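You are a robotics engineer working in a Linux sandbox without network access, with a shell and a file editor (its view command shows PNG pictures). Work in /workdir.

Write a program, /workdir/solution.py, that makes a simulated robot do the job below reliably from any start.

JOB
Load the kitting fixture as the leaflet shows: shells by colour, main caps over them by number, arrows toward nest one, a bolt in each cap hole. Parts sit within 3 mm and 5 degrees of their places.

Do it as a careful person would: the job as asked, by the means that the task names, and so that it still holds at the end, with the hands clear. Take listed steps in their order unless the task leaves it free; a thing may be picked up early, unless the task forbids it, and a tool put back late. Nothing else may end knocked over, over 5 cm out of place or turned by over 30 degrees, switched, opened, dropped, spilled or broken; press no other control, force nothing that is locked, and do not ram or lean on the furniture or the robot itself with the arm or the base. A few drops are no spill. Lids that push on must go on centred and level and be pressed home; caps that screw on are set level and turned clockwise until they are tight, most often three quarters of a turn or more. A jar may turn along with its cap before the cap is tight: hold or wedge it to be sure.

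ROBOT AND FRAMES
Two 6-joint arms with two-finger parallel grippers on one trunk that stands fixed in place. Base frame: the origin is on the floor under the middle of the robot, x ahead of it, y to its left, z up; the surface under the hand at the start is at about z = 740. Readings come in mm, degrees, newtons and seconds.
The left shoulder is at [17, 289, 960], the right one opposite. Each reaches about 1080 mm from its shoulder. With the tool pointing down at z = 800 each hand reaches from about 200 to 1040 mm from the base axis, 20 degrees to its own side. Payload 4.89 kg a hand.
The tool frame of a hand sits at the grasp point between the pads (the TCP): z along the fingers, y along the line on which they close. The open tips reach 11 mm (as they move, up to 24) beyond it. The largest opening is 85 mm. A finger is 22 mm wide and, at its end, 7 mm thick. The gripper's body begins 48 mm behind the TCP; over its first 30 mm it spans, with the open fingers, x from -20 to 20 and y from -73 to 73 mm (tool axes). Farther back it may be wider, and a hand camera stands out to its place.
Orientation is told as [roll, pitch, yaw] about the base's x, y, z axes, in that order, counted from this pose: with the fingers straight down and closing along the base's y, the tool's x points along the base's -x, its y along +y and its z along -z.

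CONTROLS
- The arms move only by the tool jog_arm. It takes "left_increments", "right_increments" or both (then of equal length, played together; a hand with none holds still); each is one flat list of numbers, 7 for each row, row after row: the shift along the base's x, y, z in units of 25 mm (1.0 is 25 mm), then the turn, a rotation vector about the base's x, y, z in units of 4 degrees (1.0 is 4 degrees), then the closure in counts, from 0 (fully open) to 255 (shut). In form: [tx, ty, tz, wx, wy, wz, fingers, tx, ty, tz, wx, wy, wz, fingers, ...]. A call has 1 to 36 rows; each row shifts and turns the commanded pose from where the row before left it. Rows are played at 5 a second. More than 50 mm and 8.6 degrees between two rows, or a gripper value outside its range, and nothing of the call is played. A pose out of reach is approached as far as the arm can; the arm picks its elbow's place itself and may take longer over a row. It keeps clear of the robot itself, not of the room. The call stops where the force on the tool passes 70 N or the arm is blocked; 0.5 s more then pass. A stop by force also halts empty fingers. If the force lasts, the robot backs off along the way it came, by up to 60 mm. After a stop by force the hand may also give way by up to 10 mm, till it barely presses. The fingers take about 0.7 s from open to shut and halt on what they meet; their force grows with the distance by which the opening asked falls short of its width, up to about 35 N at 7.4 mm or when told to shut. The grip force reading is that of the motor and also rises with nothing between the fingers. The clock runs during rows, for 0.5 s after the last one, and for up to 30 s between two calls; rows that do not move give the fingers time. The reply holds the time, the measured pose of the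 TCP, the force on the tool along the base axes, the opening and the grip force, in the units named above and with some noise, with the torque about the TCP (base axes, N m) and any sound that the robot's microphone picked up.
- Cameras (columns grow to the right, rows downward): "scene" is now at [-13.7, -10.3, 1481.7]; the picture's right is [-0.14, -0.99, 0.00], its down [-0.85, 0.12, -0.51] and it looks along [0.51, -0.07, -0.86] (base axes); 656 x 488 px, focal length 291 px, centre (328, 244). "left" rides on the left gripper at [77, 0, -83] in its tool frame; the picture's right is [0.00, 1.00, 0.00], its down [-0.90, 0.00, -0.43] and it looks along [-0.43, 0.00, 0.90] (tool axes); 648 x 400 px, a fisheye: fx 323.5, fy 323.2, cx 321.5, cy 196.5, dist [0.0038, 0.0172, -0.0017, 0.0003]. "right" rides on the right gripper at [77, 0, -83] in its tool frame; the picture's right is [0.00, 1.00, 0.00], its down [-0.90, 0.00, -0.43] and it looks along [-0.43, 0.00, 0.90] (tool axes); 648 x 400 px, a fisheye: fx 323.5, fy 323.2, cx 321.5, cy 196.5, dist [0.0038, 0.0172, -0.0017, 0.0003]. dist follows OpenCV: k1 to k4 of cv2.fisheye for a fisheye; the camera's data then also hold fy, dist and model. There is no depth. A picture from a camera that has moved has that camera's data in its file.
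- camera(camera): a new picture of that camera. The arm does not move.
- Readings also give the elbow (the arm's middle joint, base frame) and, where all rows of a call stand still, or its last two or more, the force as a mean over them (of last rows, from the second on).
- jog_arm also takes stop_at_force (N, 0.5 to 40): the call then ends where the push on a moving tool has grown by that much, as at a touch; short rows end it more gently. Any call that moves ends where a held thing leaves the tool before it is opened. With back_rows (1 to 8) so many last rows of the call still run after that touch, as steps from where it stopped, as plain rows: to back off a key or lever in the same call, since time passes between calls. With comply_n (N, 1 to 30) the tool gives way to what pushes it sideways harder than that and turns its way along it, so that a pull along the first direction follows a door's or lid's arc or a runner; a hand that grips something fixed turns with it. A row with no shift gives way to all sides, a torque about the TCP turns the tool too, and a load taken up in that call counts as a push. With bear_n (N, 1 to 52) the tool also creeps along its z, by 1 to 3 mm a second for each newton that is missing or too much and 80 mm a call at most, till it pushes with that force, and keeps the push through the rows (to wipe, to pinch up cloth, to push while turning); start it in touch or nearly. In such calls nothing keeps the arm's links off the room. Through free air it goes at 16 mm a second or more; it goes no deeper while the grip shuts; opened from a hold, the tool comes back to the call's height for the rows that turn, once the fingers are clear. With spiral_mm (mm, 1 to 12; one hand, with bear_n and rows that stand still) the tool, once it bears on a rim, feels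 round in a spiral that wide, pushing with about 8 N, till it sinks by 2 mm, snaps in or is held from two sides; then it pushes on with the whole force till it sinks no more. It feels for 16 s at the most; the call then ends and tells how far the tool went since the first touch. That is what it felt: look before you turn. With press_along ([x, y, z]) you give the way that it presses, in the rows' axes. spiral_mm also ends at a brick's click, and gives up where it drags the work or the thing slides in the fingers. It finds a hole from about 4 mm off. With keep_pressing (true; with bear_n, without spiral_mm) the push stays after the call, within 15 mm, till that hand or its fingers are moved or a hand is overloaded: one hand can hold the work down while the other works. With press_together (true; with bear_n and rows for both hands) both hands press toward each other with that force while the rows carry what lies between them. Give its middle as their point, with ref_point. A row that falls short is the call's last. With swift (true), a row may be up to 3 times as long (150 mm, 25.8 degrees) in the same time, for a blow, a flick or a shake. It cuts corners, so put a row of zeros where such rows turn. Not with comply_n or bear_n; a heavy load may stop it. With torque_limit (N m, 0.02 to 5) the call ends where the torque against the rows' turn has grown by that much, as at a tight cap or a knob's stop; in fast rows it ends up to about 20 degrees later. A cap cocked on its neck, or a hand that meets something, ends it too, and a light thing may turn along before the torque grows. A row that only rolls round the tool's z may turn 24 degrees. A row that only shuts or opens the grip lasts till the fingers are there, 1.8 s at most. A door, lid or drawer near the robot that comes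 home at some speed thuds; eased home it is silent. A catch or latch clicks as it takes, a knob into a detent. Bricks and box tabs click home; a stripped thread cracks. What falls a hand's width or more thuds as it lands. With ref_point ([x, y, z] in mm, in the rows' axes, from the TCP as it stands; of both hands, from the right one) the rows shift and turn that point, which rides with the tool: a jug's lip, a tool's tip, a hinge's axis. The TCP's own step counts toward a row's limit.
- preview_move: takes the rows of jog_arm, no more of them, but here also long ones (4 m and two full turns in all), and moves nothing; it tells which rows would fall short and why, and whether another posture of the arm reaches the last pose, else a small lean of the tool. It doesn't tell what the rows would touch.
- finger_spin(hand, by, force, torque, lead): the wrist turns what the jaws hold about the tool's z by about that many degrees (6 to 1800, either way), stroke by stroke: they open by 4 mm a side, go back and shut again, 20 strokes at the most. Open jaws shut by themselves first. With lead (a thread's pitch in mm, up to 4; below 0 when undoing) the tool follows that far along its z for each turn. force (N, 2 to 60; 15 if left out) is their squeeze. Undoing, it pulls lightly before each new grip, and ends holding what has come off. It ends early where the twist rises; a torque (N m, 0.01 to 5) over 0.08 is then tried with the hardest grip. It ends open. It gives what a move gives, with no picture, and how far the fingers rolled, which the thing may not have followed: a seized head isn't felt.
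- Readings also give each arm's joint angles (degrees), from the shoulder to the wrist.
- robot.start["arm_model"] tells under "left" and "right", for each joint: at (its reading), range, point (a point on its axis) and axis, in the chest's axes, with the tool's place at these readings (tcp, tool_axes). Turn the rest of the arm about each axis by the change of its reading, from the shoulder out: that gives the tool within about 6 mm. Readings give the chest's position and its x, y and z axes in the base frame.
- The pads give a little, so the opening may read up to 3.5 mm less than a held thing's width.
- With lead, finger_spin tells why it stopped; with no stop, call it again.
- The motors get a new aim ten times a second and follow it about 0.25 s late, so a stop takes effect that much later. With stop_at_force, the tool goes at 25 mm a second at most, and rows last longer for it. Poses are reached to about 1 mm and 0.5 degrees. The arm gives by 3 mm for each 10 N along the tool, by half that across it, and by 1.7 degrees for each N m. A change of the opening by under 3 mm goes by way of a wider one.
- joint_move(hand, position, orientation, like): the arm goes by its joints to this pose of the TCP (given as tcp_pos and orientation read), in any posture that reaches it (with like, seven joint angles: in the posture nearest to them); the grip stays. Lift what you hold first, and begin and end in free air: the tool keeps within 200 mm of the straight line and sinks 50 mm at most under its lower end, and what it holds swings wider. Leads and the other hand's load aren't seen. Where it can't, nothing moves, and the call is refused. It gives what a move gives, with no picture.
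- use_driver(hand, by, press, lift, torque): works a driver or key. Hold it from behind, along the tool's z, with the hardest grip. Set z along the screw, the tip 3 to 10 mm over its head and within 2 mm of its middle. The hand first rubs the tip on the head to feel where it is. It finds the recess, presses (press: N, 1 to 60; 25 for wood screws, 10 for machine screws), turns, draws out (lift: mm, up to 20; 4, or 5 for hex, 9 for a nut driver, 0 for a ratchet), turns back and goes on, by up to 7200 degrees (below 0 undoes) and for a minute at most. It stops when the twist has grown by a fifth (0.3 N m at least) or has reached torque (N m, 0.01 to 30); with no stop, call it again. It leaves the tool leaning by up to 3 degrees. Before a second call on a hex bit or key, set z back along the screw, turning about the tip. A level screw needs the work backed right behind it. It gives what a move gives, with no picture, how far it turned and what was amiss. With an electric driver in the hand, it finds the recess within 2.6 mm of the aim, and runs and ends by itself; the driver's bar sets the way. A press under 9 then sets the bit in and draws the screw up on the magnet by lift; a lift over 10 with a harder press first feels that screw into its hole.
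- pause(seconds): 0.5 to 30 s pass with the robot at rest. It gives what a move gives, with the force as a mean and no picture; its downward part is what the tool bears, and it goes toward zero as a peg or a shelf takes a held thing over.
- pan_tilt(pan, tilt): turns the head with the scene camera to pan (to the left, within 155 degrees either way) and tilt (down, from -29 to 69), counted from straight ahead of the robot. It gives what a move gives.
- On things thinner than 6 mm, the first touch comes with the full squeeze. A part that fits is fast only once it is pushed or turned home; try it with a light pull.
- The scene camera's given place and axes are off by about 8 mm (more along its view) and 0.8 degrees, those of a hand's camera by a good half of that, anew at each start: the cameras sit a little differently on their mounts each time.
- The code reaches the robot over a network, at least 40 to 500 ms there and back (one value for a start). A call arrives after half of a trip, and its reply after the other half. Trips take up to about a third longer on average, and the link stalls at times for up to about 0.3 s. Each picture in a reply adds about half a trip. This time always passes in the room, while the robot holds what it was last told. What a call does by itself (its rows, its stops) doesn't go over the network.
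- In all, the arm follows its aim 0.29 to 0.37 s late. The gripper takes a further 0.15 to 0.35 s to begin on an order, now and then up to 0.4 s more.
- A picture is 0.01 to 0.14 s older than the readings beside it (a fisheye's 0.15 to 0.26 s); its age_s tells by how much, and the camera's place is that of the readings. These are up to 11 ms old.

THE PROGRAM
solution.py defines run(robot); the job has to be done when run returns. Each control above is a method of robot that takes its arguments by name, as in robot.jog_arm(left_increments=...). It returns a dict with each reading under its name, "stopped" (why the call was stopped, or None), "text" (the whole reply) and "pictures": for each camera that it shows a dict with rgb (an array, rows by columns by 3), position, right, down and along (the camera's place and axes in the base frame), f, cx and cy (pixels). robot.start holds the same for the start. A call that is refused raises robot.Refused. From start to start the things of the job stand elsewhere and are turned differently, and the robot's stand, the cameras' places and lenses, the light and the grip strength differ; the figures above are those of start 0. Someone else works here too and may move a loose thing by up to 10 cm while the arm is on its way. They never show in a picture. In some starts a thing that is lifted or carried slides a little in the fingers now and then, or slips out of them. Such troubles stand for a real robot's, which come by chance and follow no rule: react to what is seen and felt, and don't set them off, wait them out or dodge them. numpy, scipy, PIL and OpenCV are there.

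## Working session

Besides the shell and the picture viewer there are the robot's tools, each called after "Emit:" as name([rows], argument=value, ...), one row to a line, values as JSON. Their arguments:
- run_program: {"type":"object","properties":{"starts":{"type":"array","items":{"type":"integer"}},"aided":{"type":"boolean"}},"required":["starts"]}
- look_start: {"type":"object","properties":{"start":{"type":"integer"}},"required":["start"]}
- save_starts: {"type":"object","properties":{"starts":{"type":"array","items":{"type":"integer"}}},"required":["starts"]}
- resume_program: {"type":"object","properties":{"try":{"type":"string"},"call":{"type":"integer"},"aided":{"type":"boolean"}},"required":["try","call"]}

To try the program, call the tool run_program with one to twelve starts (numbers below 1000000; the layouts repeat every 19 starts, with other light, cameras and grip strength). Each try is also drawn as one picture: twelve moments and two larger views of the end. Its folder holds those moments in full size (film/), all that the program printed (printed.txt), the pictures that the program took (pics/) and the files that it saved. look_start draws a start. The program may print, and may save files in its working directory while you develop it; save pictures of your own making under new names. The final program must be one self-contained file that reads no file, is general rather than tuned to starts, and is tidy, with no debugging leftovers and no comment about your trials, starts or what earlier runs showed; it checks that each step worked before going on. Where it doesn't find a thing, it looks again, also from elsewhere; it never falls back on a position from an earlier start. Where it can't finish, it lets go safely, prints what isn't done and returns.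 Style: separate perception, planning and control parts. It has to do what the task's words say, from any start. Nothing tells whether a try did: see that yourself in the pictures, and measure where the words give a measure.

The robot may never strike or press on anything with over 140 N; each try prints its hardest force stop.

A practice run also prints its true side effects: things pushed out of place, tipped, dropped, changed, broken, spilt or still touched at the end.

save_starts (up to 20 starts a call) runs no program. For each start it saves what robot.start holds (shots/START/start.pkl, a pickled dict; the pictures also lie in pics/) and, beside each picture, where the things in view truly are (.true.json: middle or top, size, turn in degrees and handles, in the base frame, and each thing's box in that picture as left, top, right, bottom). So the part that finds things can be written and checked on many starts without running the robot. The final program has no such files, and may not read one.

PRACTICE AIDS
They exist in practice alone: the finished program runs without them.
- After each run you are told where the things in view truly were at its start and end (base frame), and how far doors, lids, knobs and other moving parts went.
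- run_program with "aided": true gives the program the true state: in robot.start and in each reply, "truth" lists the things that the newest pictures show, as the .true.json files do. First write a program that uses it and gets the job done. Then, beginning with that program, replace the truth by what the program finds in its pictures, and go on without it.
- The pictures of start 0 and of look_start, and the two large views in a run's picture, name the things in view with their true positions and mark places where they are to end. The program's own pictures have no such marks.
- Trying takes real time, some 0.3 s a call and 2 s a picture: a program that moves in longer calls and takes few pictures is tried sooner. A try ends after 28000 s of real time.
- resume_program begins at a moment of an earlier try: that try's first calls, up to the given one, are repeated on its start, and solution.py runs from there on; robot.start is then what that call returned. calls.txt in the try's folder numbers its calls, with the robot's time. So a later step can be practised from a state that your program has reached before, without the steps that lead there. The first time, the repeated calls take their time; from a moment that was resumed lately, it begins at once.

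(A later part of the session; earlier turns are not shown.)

View /workdir/v/a.png

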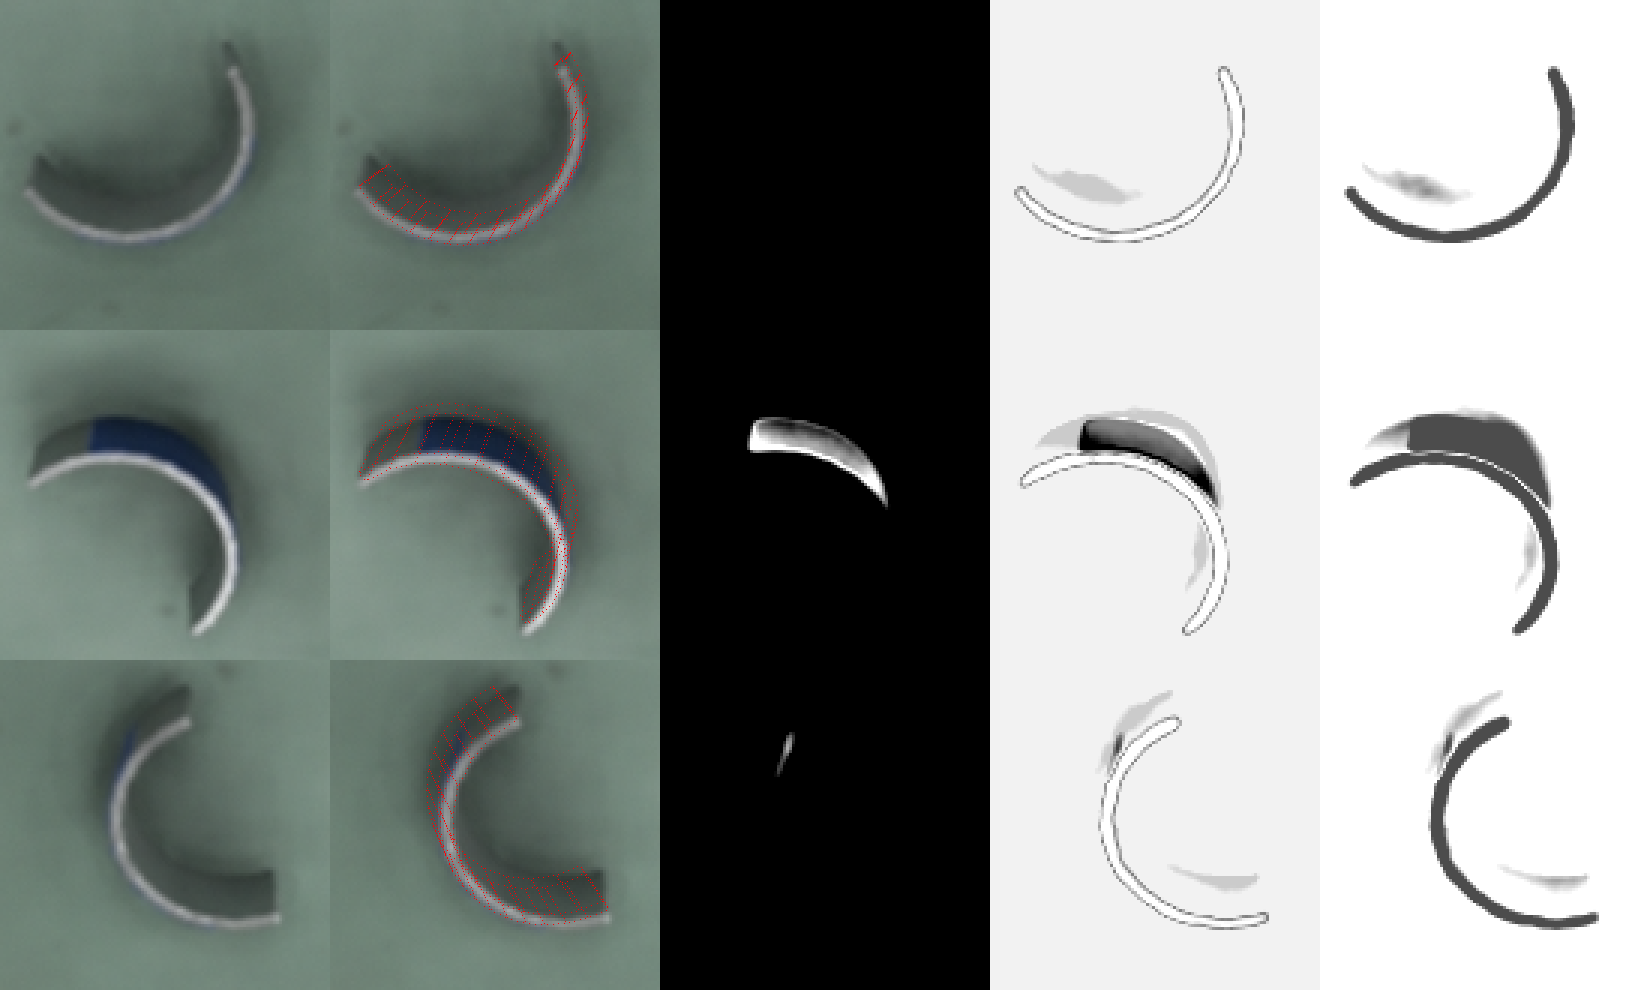

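```bash
cd /workdir; wc -l src/*.py; cat dev/harness.py; cat dev/drop.py; cat dev/build.py; ls runs | tail -30
```

```text
   109 src/p0_head.py
   469 src/p1_models.py
   373 src/p2_perception.py
   325 src/p3_recognition.py
   380 src/p4_planning.py
   150 src/p5_control.py
   570 src/p6_job.py
  2376 total
# ---- development harness: logs everything to log.txt and rec.pkl
import pickle as _pk, time as _tm, traceback as _tb
np.set_printoptions(precision=1,suppress=True,linewidth=200)
_G=globals(); _LOG=[None]; _REC=[None]; _JOB=[None]; _VID=[0]; _TRUTH=[None]; _DEPTH=[0]
def _log(*a):
    j=_JOB[0]; _LOG[0].write('%6.1f '%(j.rig.readings['clock'] if j else 0)+' '.join(str(x) for x in a)+'\n'); _LOG[0].flush()
def _rec(*x): _pk.dump(x,_REC[0]); _REC[0].flush()
def _p6(T): return np.r_[T[:3,3],turn_of(T[:3,:3])]
def _tl(T): return np.r_[T[:3,3],lean_of(T),heading(-T[:3,0])]
def _kind(p): return {SHELL:'shell',CAP:'cap',BOLT:'bolt'}[p.kind]
def _state(w): return dict(parts=[(_kind(p),p.label,p.pose) for p in w.parts],fixed={k:v[1] for k,v in w.fixed.items()},colours=w.colours,digits=w.digits,bench=getattr(w,'_b',None),cams={k:(c.mount,c.white,c.shift) for k,c in _JOB[0].rig.cameras.items()})
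def _err(part,T):
    tr=_TRUTH[0]
    if not tr: return ''
    m=apply(T,part.shape.middle); c=[t for t in tr if _kind(part) in t['name']]
    if not c: return ''
    t=min(c,key=lambda t:np.linalg.norm(m-t['centre'])); d=m-t['centre']
    return 'TRUE d=%s yaw=%s tilt=%s'%(d,t['yaw'],t['tilt']) if np.linalg.norm(d)<25 else ''
class _Robot:
    def __init__(s,r): s.r=r; s.start=r.start; s.Refused=r.Refused; s.n=0
    def __getattr__(s,name):
        def f(**k):
            x=getattr(s.r,name)(**k); s.n+=1
            if name=='camera': _TRUTH[0]=x.get('truth'); s.pic=x['pictures'][k['camera']]
            if (x.get('stopped') and 'as was asked' not in x['stopped']) or x.get('heard') or any('out of reach' in q for q in x):
                h=_JOB[0].hand.side; _log('   !call',s.n,name,(x.get('stopped') or '')[:80].replace('the force on the tool changed by as much as was ask','touch'),x.get('heard'),[q for q in x if 'out of' in q],x.get(h+'_tcp_pos'),'F',x.get(h+'_wrist_force'),'gap',x.get(h+'_finger_gap'))
            if name=='preview_move' and 'fall short' in x['text']: _log('   preview:',x['text'][:230].replace('\n',' '))
            return x
        return f
def _wrap(owner,name,after):
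    f=owner[name] if isinstance(owner,dict) else getattr(owner,name)
    def g(*a,**k):
        t=_tm.process_time(); r=f(*a,**k); after(r,_tm.process_time()-t,*a,**k); return r
    if isinstance(owner,dict): owner[name]=g
    else: setattr(owner,name,g)
def _pic(v,t,rig,name):
    v.id=_VID[0]; _VID[0]+=1; p=dict(rig.robot.pic); p['rgb']=cv2.imencode('.png',np.asarray(p['rgb']))[1].tobytes()
    j=_JOB[0]
    _rec('view',v.id,name,p,[(h.gap,h.tool) for h in rig.hands.values()],_TRUTH[0],_state(j.world),rig.robot.n,(j.world.parts.index(j.in_hand),j.held) if j.in_hand else None)
_wrap(Rig,'picture',_pic)
_wrap(World,'set_bench',lambda r,t,w,c:setattr(w,'_b',c))
def _sg(s): return 'None' if s is None else '%s s%.2f a%.2f e%.2f n%d'%(_p6(s.pose),s.suits,s.adds,s.traced,s.area)
def _seen(name):
    def after(r,t,views,world,part,*a):
        vs=views if isinstance(views,list) else [views]; x=''
        if name=='find_in_hand': x='slide %s'%_p6(inverse(a[0])@r.pose@inverse(a[1]))
        if name=='track': x='d %s'%np.r_[apply(r.pose,part.shape.middle)-apply(a[0],part.shape.middle),turn_of(r.pose[:3,:3]@a[0][:3,:3].T)]
        _log('  ',name,part,[v.id for v in vs],_sg(r),x,_err(part,r.pose) if r else '','%.1fs'%t)
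        _rec('call',name,[v.id for v in vs],_state(world),world.parts.index(part),a,r and r.pose,r and (r.suits,r.adds,r.area))
    _wrap(_G,name,after)
for _n in ('track','find_in_hand','find_upright','find_fallen'): _seen(_n)
_wrap(_G,'calibrate',lambda r,t,v,w:_log('calibrate',len(v),_p6(r[0]),'share %.2f'%r[1],[np.r_[c.mount,c.shift].round(2).tolist() for c in list(_JOB[0].rig.cameras.values())[:2]],'%.1fs'%t))
_wrap(_G,'refine_fixed',lambda r,t,v,w,n:_log('fixed',n,_p6(inverse(w.fixture)@w.fixed[n][1])))
_wrap(_G,'find_bench',lambda r,t,v,w:_log('bench',(r[[0,2]]-w.fixture[:2,3]).ravel()))
_wrap(_G,'read_cap',lambda r,t,v,w,p:_log('   read_cap',[x.id for x in v],'flip' if apart(p,r[0])[1]>90 else '',r[1].round(2).tolist()))
_wrap(Job,'choose_transfer',lambda r,t,j,p:_log('transfer',p,'call',j.rig.robot.n,r and (r.arm.side,str(_tl(r.pick)),int(r.width),int(r.opening)),'%.1fs'%t))
_wrap(Job,'choose_release',lambda r,t,j,p:_log('   release',_p6(inverse(j.world.fixture)@r[0].seat),'tool',_tl(r[0].tool(j.held)),'fall %.1f'%r[0].fall,'n',len(r[1]),'%.1fs'%t))
_wrap(Hand,'feel_to',lambda r,t,h,p,f:_log('   feel',h.tool[:3,3]-p[:3,3],'F',h.rig.readings[h.side+'_wrist_force']))
_wrap(Hand,'settle_at',lambda r,t,h,p,*a:_log('   settle',h.tool[:3,3]-p[:3,3]))
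_wrap(Hand,'close_on',lambda r,t,h,w:_log('   close',w,h.gap,'misreading',_p6(_JOB[0].misreading),h.rig.readings[h.side+'_grasp_force'],'call',h.rig.robot.n))
_wrap(Job,'push_free',lambda r,t,j,p:_log('PUSH',p,r,'call',j.rig.robot.n,'%.1fs'%t))
_wrap(Job,'make_room',lambda r,t,j,p:_log('ROOM',p,r,'call',j.rig.robot.n))
_wrap(Job,'check_bolt',lambda r,t,j,rel:_log('   check_bolt',r,'tip',(j.hand.tool@j.held)[:3,3]-rel.seat[:3,3],'misreading',_p6(j.misreading)))
_lose=Part.lose
def _l(s,near=None):
    c=_tb.extract_stack()[-2].name; _lose(s,near)
    if c!='pick_up' or _JOB[0].in_hand is not s: _log('   LOST',s,'in',c,s.last_seen)
Part.lose=_l
_print=print
def print(*a): _log('PRINT',*a); _print(*a)
def _begin(robot):
    _LOG[0]=open('log.txt','w'); _REC[0]=open('rec.pkl','wb'); _JOB[0]=Job(_Robot(robot)); return _JOB[0]
def _end(j):
    _rec('end',_state(j.world)); _print('clock',j.rig.readings['clock'],'calls',j.rig.robot.n,'pics',_VID[0],'cpu',round(_tm.process_time()))
def run(robot):
    j=_begin(robot)
    try: j.run()
    except Exception: _log(_tb.format_exc()); _print(_tb.format_exc()[-700:])
    _end(j)
# ---- development harness: lets parts fall on purpose
_P={'shell':.4,'cap':.5,'bolt':.35}; _D=dict(left=None,seen=set(),rng=None)
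def _plan_drop(r,t,j,p):
    if _D['rng'] is None: _D['rng']=np.random.default_rng(int(1e3*abs(j.rig.cameras['left'].mount[0]))+_SEED)
    g=_D['rng']
    if id(p) not in _D['seen']:
        _D['seen'].add(id(p)); n=len(in_steps(j.hand.tool,r[1],25))+3
        if g.random()<_P[_kind(p)]: _D['left']=int(g.integers(2,n) if g.random()<.65 else g.integers(max(2,n-7),n))
_SEED=0
_wrap(Job,'choose_release',_plan_drop)
_play=Hand.play
def _pl(s,rows,**o):
    if not s.held_width or o: _D['left']=None
    n=_D['left']
    if n is not None and n>=len(rows): _D['left']-=len(rows)
    elif n is not None:
        _D['left']=None; j=_JOB[0]; w=s.held_width; s.held_width=None
        rows=rows+s.rest(4); c=(85-s.gap-9)*3
        k=max(0,n-30)
        if k: _play(s,rows[:k])
        _play(s,rows[k:n]+[r[:6]+[c] for r in rows[n:n+4]]+[[0]*6+[c]]*2)
        _log('DROP',j.in_hand,apply(inverse(j.world.fixture),middle_of(j.in_hand,s.tool@j.held)))
        s.held_width=w; rows=s.rest(4)
    return _play(s,rows,**o)
Hand.play=_pl
import sys,glob
src=''.join(open(f).read() for f in sorted(glob.glob('/workdir/src/p*.py'))).rstrip()+'\n'
open('/workdir/dev/sol.py','w').write(src)
if len(sys.argv)>1:
    extra=''.join('\n\n'+open(f).read() for f in sys.argv[1:] if f!='final')
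    open('/workdir/solution.py','w').write(src+extra)
012_start0
012_start3
012_start5
013_start0
013_start3
013_start5
014_start1
014_start2
014_start4
014_start6
014_start7
014_start8
015_start10
015_start11
015_start12
015_start13
015_start14
015_start15
015_start16
015_start17
015_start18
015_start19
015_start22
015_start9
016_start20
016_start21
016_start23
016_start24
016_start25
016_start26
```

```bash
cd /workdir; cat src/p6_job.py
```

```text
# ======================================================================================
# The job
# ======================================================================================

# Views as (azimuth, slant, distance); those for calibration with a place along the row of patches.
CALIBRATION_VIEWS = [(150, (0, 25, 220)), (150, (-80, 30, 190)), (50, (-130, 15, 210)), (50, (-60, 5, 130)),
                     (-40, (0, 20, 400)), (-130, (20, 45, 190)), (-130, (75, 25, 170))]
WIDE_VIEWS = [(0, 15, 340), (-80, 30, 320), (80, 30, 320)]
CLOSE_VIEWS = [(0, 25, 200), (-100, 30, 200), (100, 30, 200), (180, 20, 200)]
# Where to try next, beside the measured place, when a part does not go in.
PROBES = [(0, 0, 0), (0, 0, 0), (1.5, 0, 0), (-1.5, 0, 0), (0, 1.5, 0), (0, -1.5, 0)]


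def middle_of(part, pose=None):
    return apply(part.pose if pose is None else pose, part.shape.middle)


class Job:
    # How often a part is worked on in a round at the most; it is sought a few times more, so that its place is known.
    ROUNDS, HANDLINGS, SEARCHES = 4, 14, 17

    def __init__(self, robot):
        self.rig, self.world = Rig(robot), World()
        self.planner = Planner(self.world, [hand.arm for hand in self.rig.hands.values()])
        self.hand = self.rig.hands["left"]
        self.asides = cycle((0, -35, 0, 35))
        self.in_hand = self.held = self.misreading = None

    # ---- getting about

    def path_to(self, hand, pose, opening=FULLY_OPEN):
        return self.planner.path(hand.arm, hand.tool, pose, (int(hand.opening), int(opening)))

    def park(self, hand):
        if apart(hand.tool, hand.arm.parked)[0] > 10:
            path = self.path_to(hand, hand.arm.parked)
            hand.follow(path or [shifted(hand.tool, 100 * Z), hand.arm.parked])

    def use(self, arm):
        """Work with this arm from now on; the other one gets out of its way."""
        if arm is not self.hand.arm:
            self.park(self.hand)
            self.hand = self.rig.hands[arm.side]

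    def travel(self, pose, opening=FULLY_OPEN):
        """Take the empty hand to a pose; False if the arm cannot."""
        path = self.path_to(self.hand, pose, opening)
        if path is None or not self.hand.can_follow(path):
            return False
        self.hand.opening = opening
        self.hand.follow(path)
        return True

    def look(self):
        """A picture from the working hand. It tells how a held part sits in the fingers now; parts that
        are plainly not where they were count as lost."""
        view = self.rig.picture(self.hand.side)
        if self.in_hand:
            self.measure_hold(self.in_hand, view)
        prepare([view], self.world)
        for part in [] if self.lost_parts() else self.world.parts:
            if part.pose is not None and np.linalg.norm(middle_of(part) - view.pose[:3, 3]) < 380:
                seen = Sighting([view], part.shape, part.pose)
                if seen.area > 500 and seen.shown > 0.6 and seen.suits < 0.35:
                    part.lose()
        return view

    def measure_hold(self, part, view):
        """Update how the part sits in the fingers. A bolt that cannot be made out well is not fit to be put in."""
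        tool, before = self.hand.tool, self.held
        seen = find_in_hand(view, self.world, part, tool, before @ self.misreading)
        if seen.is_likely:
            self.held = inverse(tool) @ seen.pose @ inverse(self.misreading)
        view.grippers.append((part.shape, tool @ self.held, ANY))
        if part.kind is BOLT and seen.traced < (0.62 if apart(before, self.held)[0] > 6 else 0.4):
            raise Setback("it has slid in the fingers")

    def look_at(self, target, wishes, enough=None, arms=None, marks=None):
        """Pictures of a point from the wished sides, as far as the hands can get there."""
        views = []
        for arm in arms or sorted(self.planner.arms, key=lambda arm: arm is not self.hand.arm):
            for wish in wishes:
                pose = self.planner.viewpoint(arm, np.asarray(target, float), wish, marks)
                if pose is not None and len(views) < (enough or len(wishes)):
                    self.use(arm)
                    if self.travel(pose):
                        views.append(self.look())
            if len(views) >= min(2, enough or len(wishes)):
                break
        return views

    # ---- learning the station

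    def clear_the_view(self):
        for hand in self.rig.hands.values():
            high = max(hand.tool[2, 3], 1060)
            over_park = frame((*hand.arm.parked[:2, 3], high), FINGERS_DOWN)
            hand.follow([shifted(hand.tool, (high - hand.tool[2, 3]) * Z), over_park, hand.arm.parked])

    def locate_station(self):
        pan, tilt = self.rig.readings["head pan, tilt"]
        for aside, up in ((0, 0), (0, 10), (20, 0), (-20, 0)):
            if aside or up:
                self.rig.turn_head(pan + aside, tilt - up)
            view = self.rig.picture("scene")
            if find_station(view, self.world):
                self.world.set_bench(find_bench([view], self.world))
                return view
        raise GiveUp("the fixture, the bolt rack and the leaflet were not all found")

    def calibrate_cameras(self):
        """Look at the fixture's patches from many sides with each hand."""
        world, views = self.world, []
        for aside in (0, 40):
            for arm, (along, wish) in product(self.planner.arms[::-1], CALIBRATION_VIEWS):
                target = apply(world.fixture, (-80, arm.sign * (along + aside), PLATE_TOP))
                views += self.look_at(target, [wish], arms=[arm])
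            pose, share = calibrate(views, world)
            balance_on_labels(views, pose)
            world.fixed["fixture"] = (world.fixed["fixture"][0], pose, None)
            prepare(views, world)
            world.colours = read_colours(views, pose)
            if share > 0.75 and None not in world.colours:
                world.fixed["fixture"] = (fixture_shape(world.colours), pose, None)
                world.digits = read_digits(views, pose)
                return
        raise GiveUp("the fixture's patches could not be made out")

    def survey(self, azimuth=0):
        """Pictures from high up that together show the work area."""
        views, distance = [], 400
        places = [(60, 470), (-140, 420), (-150, 130), (40, 0), (-150, -130), (-60, -380)]
        for x, y in places if self.hand.side == "left" else places[::-1]:
            arms = sorted(self.planner.arms, key=lambda arm: -arm.sign * (y + 1))
            views += self.look_at(apply(self.world.fixture, (x, y, 0)), [(azimuth, 20, distance)], arms=arms)
        return views

    def find_parts(self, scene):
        world, views = self.world, self.survey()
        for name in ("rack", "leaflet"):
            refine_fixed(views, world, name)
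        world.set_bench(find_bench([scene, *views], world))
        cap, bolt = cap_shape(), bolt_shape()
        world.parts = [Part(SHELL, shell_shape(colour), colour) for colour in world.colours]
        world.parts += [Part(CAP, cap) for _ in NEST_Y] + [Part(BOLT, bolt) for _ in RACK_HOLES]
        for part, hole in zip(world.of_kind(BOLT), world.rack_holes()):
            part.pose = settled(part, hole)
        for azimuth in (70, -70, None):
            for part in world.parts:
                if part.pose is None:
                    seen = find_upright(views, world, part)
                    part.pose = settled(part, seen.pose) if seen else None
            if azimuth is None or all(part.pose is not None for part in world.parts):
                break
            views = self.survey(azimuth)
        for part in world.parts:
            if part.pose is None:
                part.lose(world.fixture[:3, 3])
                self.find(part)

    def number_caps(self):
        """Read each cap from close by, again from other sides until the numbers are clear."""
        caps = self.world.of_kind(CAP)
        scores, views, unclear = np.zeros((5, 5)), [[] for _ in caps], range(5)
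        for first in range(3):
            for i in unclear:
                if caps[i].pose is None:
                    self.find(caps[i])
                wishes = [(azimuth, 15, 170) for azimuth in np.roll((0, -90, 90), first)]
                views[i] = views[i][-1:] + self.look_at(middle_of(caps[i]), wishes, enough=1)
                if self.confirm(caps[i], views[i], (4, 4, 0.5, 0.5, 0.5, 5)):
                    caps[i].pose, scores[i] = read_cap(views[i], self.world, caps[i].pose)
            numbers = linear_sum_assignment(-scores)[1]
            unclear = [i for i in range(5) if scores[i].argmax() != numbers[i] or scores[i].max() < 0.6]
            if not unclear:
                break
        if len(unclear) > 1:
            raise GiveUp("the caps' numbers could not be read")
        for cap, number in zip(caps, numbers):
            cap.label = int(number) + 1

    # ---- keeping track of the parts

    def lost_parts(self):
        return [part for part in self.world.parts
                if part.pose is None and part is not self.in_hand and part.attempts < self.SEARCHES]

    def confirm(self, part, views, spread, trusting=False):
        """Update a part's pose from pictures; if it is not about where it was, it is lost.

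        When `trusting`, it keeps its pose unless the pictures speak against that.
        A seated part is measured from its seat, so that small errors cannot pile up.
        """
        if part.pose is not None and views:
            free = (1, 1, 0, 0, 0, 1) if part.lies_flat else np.ones(6)
            seat = self.world.seat_taken_by(part)
            seen = track(views, self.world, part, part.pose if seat is None else seat, np.multiply(spread, free))
            if seen.is_good:
                part.pose = settled(part, seen.pose)
                return True
            if trusting and (seen.is_likely or seen.shown < 0.3):
                return True
            part.lose()
        return False

    def find(self, part):
        """Search for a lost part: first round where it was, then all over the bench."""
        centre, aside = np.array([*part.last_seen[:2], BENCH_Z + 25]), next(self.asides)
        wide, close = (np.add(wishes, (aside, 0, 0)) for wishes in (WIDE_VIEWS, CLOSE_VIEWS))
        searches = [(lambda: self.look_at(centre, wide), 260), (lambda: self.look_at(centre, close), 150),
                    (lambda: self.survey(aside), 2000), (lambda: self.survey(70) + self.survey(-70), 2000)]
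        for pictures, within in searches:
            views = pictures()
            self.drop_missing(views)
            seen = find_fallen(views, self.world, part, centre, within)
            if seen:
                near, marks = middle_of(part, seen.pose), apply(seen.pose, part.shape.points[part.shape.probes(30)[0]])
                views.sort(key=lambda view: -Sighting([view], part.shape, seen.pose).area)
                views = views[:2] + self.look_at(near, close, enough=3, marks=marks)
                seen = find_fallen(views, self.world, part, near, 60, [seen.pose])
            if seen:
                part.pose = settled(part, seen.pose)
                self.check_number(part, views)
                self.check_neighbours(part, views)
                return
        part.attempts += 8
        raise Setback("it was not found")

    def drop_missing(self, views):
        """A part that has fallen may have knocked another away; that one counts as lost too."""
        for part in self.world.parts:
            if part.pose is not None and not self.world.is_seated(part):
                prepare(views, self.world, part)
                seen = Sighting(views, part.shape, part.pose)
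                if seen.area > 1000 and seen.shown > 0.5 and seen.suits < 0.6 and seen.traced < 0.35:
                    part.lose()

    def check_neighbours(self, part, views):
        """Measure anew the parts round one that has fallen."""
        for other in self.world.parts:
            if other is not part and other.pose is not None and np.linalg.norm(middle_of(other) - middle_of(part)) < 130:
                prepare(views, self.world, other)
                seen = Sighting(views, other.shape, other.pose)
                if seen.area > 1000 and seen.shown > 0.4:
                    self.confirm(other, views, (1, 1, 0.3, 1.5, 1.5, 1.5))

    def check_number(self, part, views):
        """Turn a cap's pose by its arrow, and trade numbers with another cap if its labels clearly say so."""
        if part.kind is CAP:
            part.pose, scores = read_cap(views, self.world, part.pose)
            number = int(scores.argmax()) + 1
            if part.label and scores.max() > max(0.75, scores[part.label - 1] + 0.15):
                other = next(cap for cap in self.world.of_kind(CAP) if cap.label == number)
                other.label, part.label = part.label, number

    # ---- picking up

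    def choose_transfer(self, part):
        """The cheapest way to take a part to its seat, or a step nearer, that the arm can follow."""
        tools = {side: hand.tool for side, hand in self.rig.hands.items()}
        for options in self.planner.transfers(part, tools, self.hand.arm):
            refused, untried = [], (option for option in options if not part.was_missed_from(option[0].pick))
            for plan, release in islice(untried, 400):
                place = release.tool(inverse(plan.grasp))
                if len(refused) < 8 and not any(arm is plan.arm and max(*apart(pick, plan.pick), *apart(end, place)) < 12
                                                for arm, pick, end in refused):
                    self.use(plan.arm)
                    there = self.path_to(self.hand, self.over(part, plan, 45), plan.opening)
                    onward = self.planner.path(plan.arm, plan.pick, shifted(place, 70 * Z), (int(plan.width),))
                    if there and onward and self.hand.can_follow([*there, plan.pick]) \
                            and self.hand.can_follow([*there, *onward, place]):
                        return plan
                    refused.append((plan.arm, plan.pick, place))
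        return None

    @staticmethod
    def over(part, plan, room):
        """The pose on the way down to a pick at which the finger tips are `room` over the part."""
        closing = plan.pick[:3, 1]
        depth = apply(part.pose, part.shape.corners)[:, 2].max() - apply(plan.pick, hand_points(plan.opening))[:, 2].min()
        return shifted(plan.pick, unit(Z - closing[2] * closing) * (min(depth, 70) + room))

    @staticmethod
    def miss(part, pick, reason):
        part.misses.append(pick)
        part.lose()
        raise Setback(reason)

    def pick_up(self, part, plan):
        """Go over a part, see exactly where it is, and close the fingers on it."""
        hand = self.hand
        if not self.travel(self.over(part, plan, 45), plan.opening):
            raise Setback("the arm cannot get over it")
        view = self.look()
        if not self.confirm(part, [view], (3, 3, 0.7, 2, 2, 5)):
            raise Setback("it is not where it was")
        before = part.pose
        self.check_number(part, [view])
        if apart(before, part.pose)[1] > 90:
            raise Setback("its arrow points the other way")
        plan.aim_at(part)
        hand.settle_at(self.over(part, plan, 6), 1)
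        if hand.feel_to(plan.pick, 10) > 4:
            self.miss(part, plan.pick, "the fingers met something on the way down")
        view = self.look()
        if not self.confirm(part, [view], (2, 2, 0.3, 1, 1, 3), trusting=True):
            raise Setback("it is no longer between the fingers")
        self.misreading = frame()
        if part.kind is not BOLT:
            self.misreading = inverse(part.pose) @ fit_in_hand(view, part, hand.tool, part.pose)
        plan.aim_at(part)
        error = inverse(hand.tool) @ plan.pick
        if np.linalg.norm(error[:3, 3]) > 5:
            raise Setback("it has moved")
        if not hand.close_on(plan.width):
            self.miss(part, plan.pick, "the fingers did not get hold of it")
        self.held = nudge(np.r_[error[:3, 3] * (1, 0, 1), turn_of(error[:3, :3]) * Y]) @ inverse(plan.grasp)
        self.in_hand, part.misses = part, []
        part.lose()

    def push_free(self, part):
        """Push a part gently to where it has more room; False if there is no way to."""
        untried = (push for push in self.planner.pushes(part) if not part.was_missed_from(push[1]))
        for arm, start, end in islice(untried, 12):
            self.use(arm)
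            hand, above = self.hand, shifted(start, 40 * Z)
            there = self.path_to(hand, above, 0)
            if there and hand.can_follow([*there, start, end, shifted(end, 70 * Z)]) and self.travel(above, 0):
                part.misses.append(start)
                hand.settle_at(above, 1)
                if hand.feel_to(start, 8) < 3:
                    hand.feel_to(end, 15)
                part.lose(middle_of(part) + (hand.tool[:3, 3] - start[:3, 3]) * (1, 1, 0))
                self.back_off()
                return True
        return False

    # ---- putting down

    def carrying_path(self, part, end, room=14):
        """The way for the held part; it is low, unless a lost part may lie in it."""
        hand, load = self.hand, apply(self.held, part.shape.solid[::4])
        return self.planner.path(hand.arm, hand.tool, end, (int(hand.gap),), load, 74 if self.lost_parts() else room)

    def choose_release(self, part):
        """Where to put the held part, and the path to a pose just over that."""
        hand = self.hand
        for options in self.planner.releases_of_held(part, hand.arm, hand.tool, self.held, hand.held_width):
            for release in islice(options, 0, 24, 2):
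                path = self.carrying_path(part, release.tool(self.held, release.entry))
                place = release.tool(self.held)
                if path and hand.can_follow([*path, place, shifted(place, 70 * Z)]):
                    return release, path[:-1]
        raise Setback("no place to put it down can be reached")

    def carry(self, part):
        """Carry the part to just over its place, checking the hold before the last stretch and at the end."""
        hand = self.hand
        release, path = self.choose_release(part)
        far = [i for i, pose in enumerate(path) if np.linalg.norm(pose[:2, 3] - path[-1][:2, 3]) > 150]
        hand.follow(path[:max(far, default=0) + 1], 25)
        self.look()
        for _ in range(3):
            release, path = self.choose_release(part)
            hand.follow(path, 25)
            view = self.look()
            wanted = release.tool(self.held)
            if np.linalg.norm(wanted[:2, 3] - hand.tool[:2, 3]) < 8 and apart(wanted, hand.tool)[1] < 8:
                break
        if part.kind is BOLT:
            self.aim_at_hole(release, view)
        return release

    def aim_at_hole(self, release, view):
        """Measure the cap under a bolt once more, in the picture that shows the bolt over it."""
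        for cap in self.world.of_kind(CAP):
            if self.world.is_seated(cap) and apart(cap.pose, release.seat)[0] < HOLE_X + 5:
                seen = track([view], self.world, cap, cap.pose, (0.7, 0.7, 0.1, 0.2, 0.2, 0.5))
                if seen.is_good:
                    mouth = apply(inverse(cap.pose) @ release.seat, HOLE_TOP * Z)
                    release.seat = shifted(release.seat, (apply(seen.pose, mouth) - apply(cap.pose, mouth)) * (1, 1, 0))

    def insert(self, part, release, aside):
        """Lower the held part into its place; True if it is deep enough to be let go."""
        hand, home = self.hand, shifted(release.tool(self.held, -1), aside)
        hand.settle_at(shifted(release.tool(self.held, release.entry), aside))
        short = hand.feel_to(home, part.kind.push)
        if part.kind is BOLT and release.entry > 10:
            return self.check_bolt(release) and short < release.slack
        if short > release.slack and self.world.is_over_fixture(release.seat[:3, 3]):
            hand.feel_for_hole(-Z)
            short = hand.feel_to(home, part.kind.push)
        return short < release.slack

    def check_bolt(self, release):
        """Whether the held bolt is in line with its hole. If its tip stands on the face round the hole,
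        the height of that face tells by how much the pictures misread its distance."""
        eye, tool = self.look().pose[:3, 3], self.hand.tool
        tip, reading = (tool @ self.held)[:3, 3], self.held @ self.misreading
        over_face = tip[2] - self.world.terrain().at(release.seat[:3, 3], 6)
        if abs(over_face) < 7:
            self.held = inverse(tool) @ shifted(tool @ self.held, (tip - eye) * over_face / (eye[2] - tip[2]))
            self.misreading = inverse(self.held) @ reading
        return np.linalg.norm((tip - release.seat[:3, 3])[:2]) < 10

    def put_down(self, part):
        """Bring the held part home, let go, and see where it is."""
        for aside in PROBES:
            release = self.carry(part)
            if self.insert(part, release, aside):
                break
        else:
            part.attempts += 2
            raise Blocked("it does not go into its place")
        self.hand.set_fingers(release.opening)
        self.in_hand, part.pose = None, release.seat
        part.laid_at.append(middle_of(part))
        self.back_off()
        view = self.look()
        if self.confirm(part, [view], (2, 2, 0.3, 3, 3, 3)) and sits_at(part, release.seat):
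            self.check_number(part, [view])
        else:
            part.lose(middle_of(part, release.seat))

    def back_off(self):
        rise = min(70, BENCH_Z + 220 - self.hand.tool[2, 3])
        if rise > 0:
            self.hand.follow([shifted(self.hand.tool, rise * Z)], 25)

    def get_clear(self):
        """Lift the hand; where the robot is in its own way, first move gently out toward the arm's side."""
        for _ in range(4):
            hand = self.hand
            if hand.can_follow([shifted(hand.tool, rise * Z) for rise in (35, 70)]):
                return self.back_off()
            outward = hand.arm.parked[:3, 3] * (1, 0.3, 0) + 150 * X - hand.tool[:3, 3] * (1, 1, 0)
            hand.feel_to(shifted(hand.tool, 40 * unit(outward)), 8)

    def let_go_safely(self):
        """Take what the hand still holds to a free spot, lower it until it touches, and open."""
        hand, part = self.hand, self.in_hand
        if hand.held_width:
            here = middle_of(part, hand.tool @ self.held)
            for spot in self.planner.free_spots(part, here):
                path = self.carrying_path(part, shifted(hand.tool, (spot - here) * (1, 1, 0)), 35)
                if path and hand.can_follow(path):
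                    hand.follow(path, 25)
                    break
            fall = self.world.terrain().clearance(hand.tool @ self.held, part.shape.corners, 0)
            hand.feel_to(shifted(hand.tool, -(fall + 3) * Z), 6)
            hand.set_fingers(min(hand.gap + 15, FULLY_OPEN))

    def recover(self):
        """After a setback, end with an empty hand that is clear of everything."""
        for step in (self.let_go_safely, self.note_drop, self.get_clear):
            with suppress(Setback):
                step()

    def note_drop(self):
        if self.in_hand:
            self.in_hand.lose(middle_of(self.in_hand, self.hand.tool @ self.held))
            self.in_hand = None
        elif self.hand.opening == 0:
            self.hand.set_fingers(min(self.hand.gap + 15, FULLY_OPEN))

    # ---- the order of the work

    def next_part(self):
        """A lost part, else the topmost that lies askew on the fixture, else the next in the leaflet's order."""
        world = self.world
        if self.lost_parts():
            return self.lost_parts()[0]
        waiting = [part for part in world.parts
                   if part.pose is not None and not world.is_seated(part) and part.attempts < self.HANDLINGS]
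        askew = [part for part in waiting if world.is_over_fixture(middle_of(part))]
        if askew:
            return max(askew, key=lambda part: middle_of(part)[2])
        due = [part for part in waiting if world.vacant(world.ready_seats(part), part)]
        return min(due, default=None, key=lambda part: (
            (SHELL, CAP, BOLT).index(part.kind), not part.attempts, -part.label if part.kind is CAP else 0))

    def inspect(self):
        """Look at each nest, and measure anew what can be seen in it."""
        for index in range(len(NEST_Y)):
            target = apply(self.world.nest(index), 55 * Z)
            views = self.look_at(target, [(azimuth, 30, 210) for azimuth in (40, -40, 0)], enough=1)
            parts = self.world.in_nest(index)
            capped = any(part.kind is CAP for part in parts)
            for part in parts:
                if not (capped and part.kind is SHELL) and self.confirm(part, views, (1, 1, 0.3, 1.5, 1.5, 1.5)):
                    self.check_number(part, views)

    def move(self, part):
        """Take a part to its seat or a step nearer; False if there is no way to grip it."""
        plan = self.choose_transfer(part)
        if plan:
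            self.pick_up(part, plan)
            self.put_down(part)
        return plan is not None

    def make_room(self, part):
        """Take the nearest of the seated bolts round a part back to the rack; False if there is none."""
        distances = {bolt: np.linalg.norm((middle_of(bolt) - middle_of(part))[:2])
                     for bolt in self.world.of_kind(BOLT) if self.world.is_seated(bolt)}
        bolt = min(distances, key=distances.get, default=None)
        if bolt is None or distances[bolt] > 120:
            return False
        bolt.in_the_way = True
        try:
            return self.move(bolt)
        finally:
            bolt.in_the_way = False

    def advance(self, part):
        """Move a part on. After two misses, or where there is no grip, push it free or make room for it."""
        if len(part.misses) % 3 == 2 and self.push_free(part):
            return
        if not (self.move(part) or self.push_free(part) or self.make_room(part)):
            part.lose()
            part.attempts += 3
            raise Setback("no way to grip it was found")

    def work_on(self, part):
        part.attempts += 1
        try:
            if part.pose is None:
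                self.find(part)
            else:
                self.advance(part)
        except Setback as setback:
            print(f"{part}: {setback}")
            self.recover()
            if isinstance(setback, Blocked):
                self.inspect()

    def load(self):
        """Work in rounds until a last look at the nests leaves nothing to do."""
        for _ in range(self.ROUNDS):
            for part in self.world.parts:
                part.attempts = 0
            while self.next_part():
                while part := self.next_part():
                    self.work_on(part)
                self.inspect()

    def report(self):
        undone = [str(part) for part in self.world.parts if not self.world.is_seated(part)]
        if undone or not self.world.parts:
            print("Not in place:", ", ".join(undone) or "any part")
        else:
            print("The fixture is loaded.")

    def run(self):
        try:
            self.clear_the_view()
            scene = self.locate_station()
            self.calibrate_cameras()
            self.find_parts(scene)
            self.number_caps()
            self.load()
        except (GiveUp, Setback) as reason:
            print(f"Stopped: {reason}")
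            self.recover()
        with suppress(Setback):
            self.park(self.hand)
        self.report()


def run(robot):
    Job(robot).run()
```

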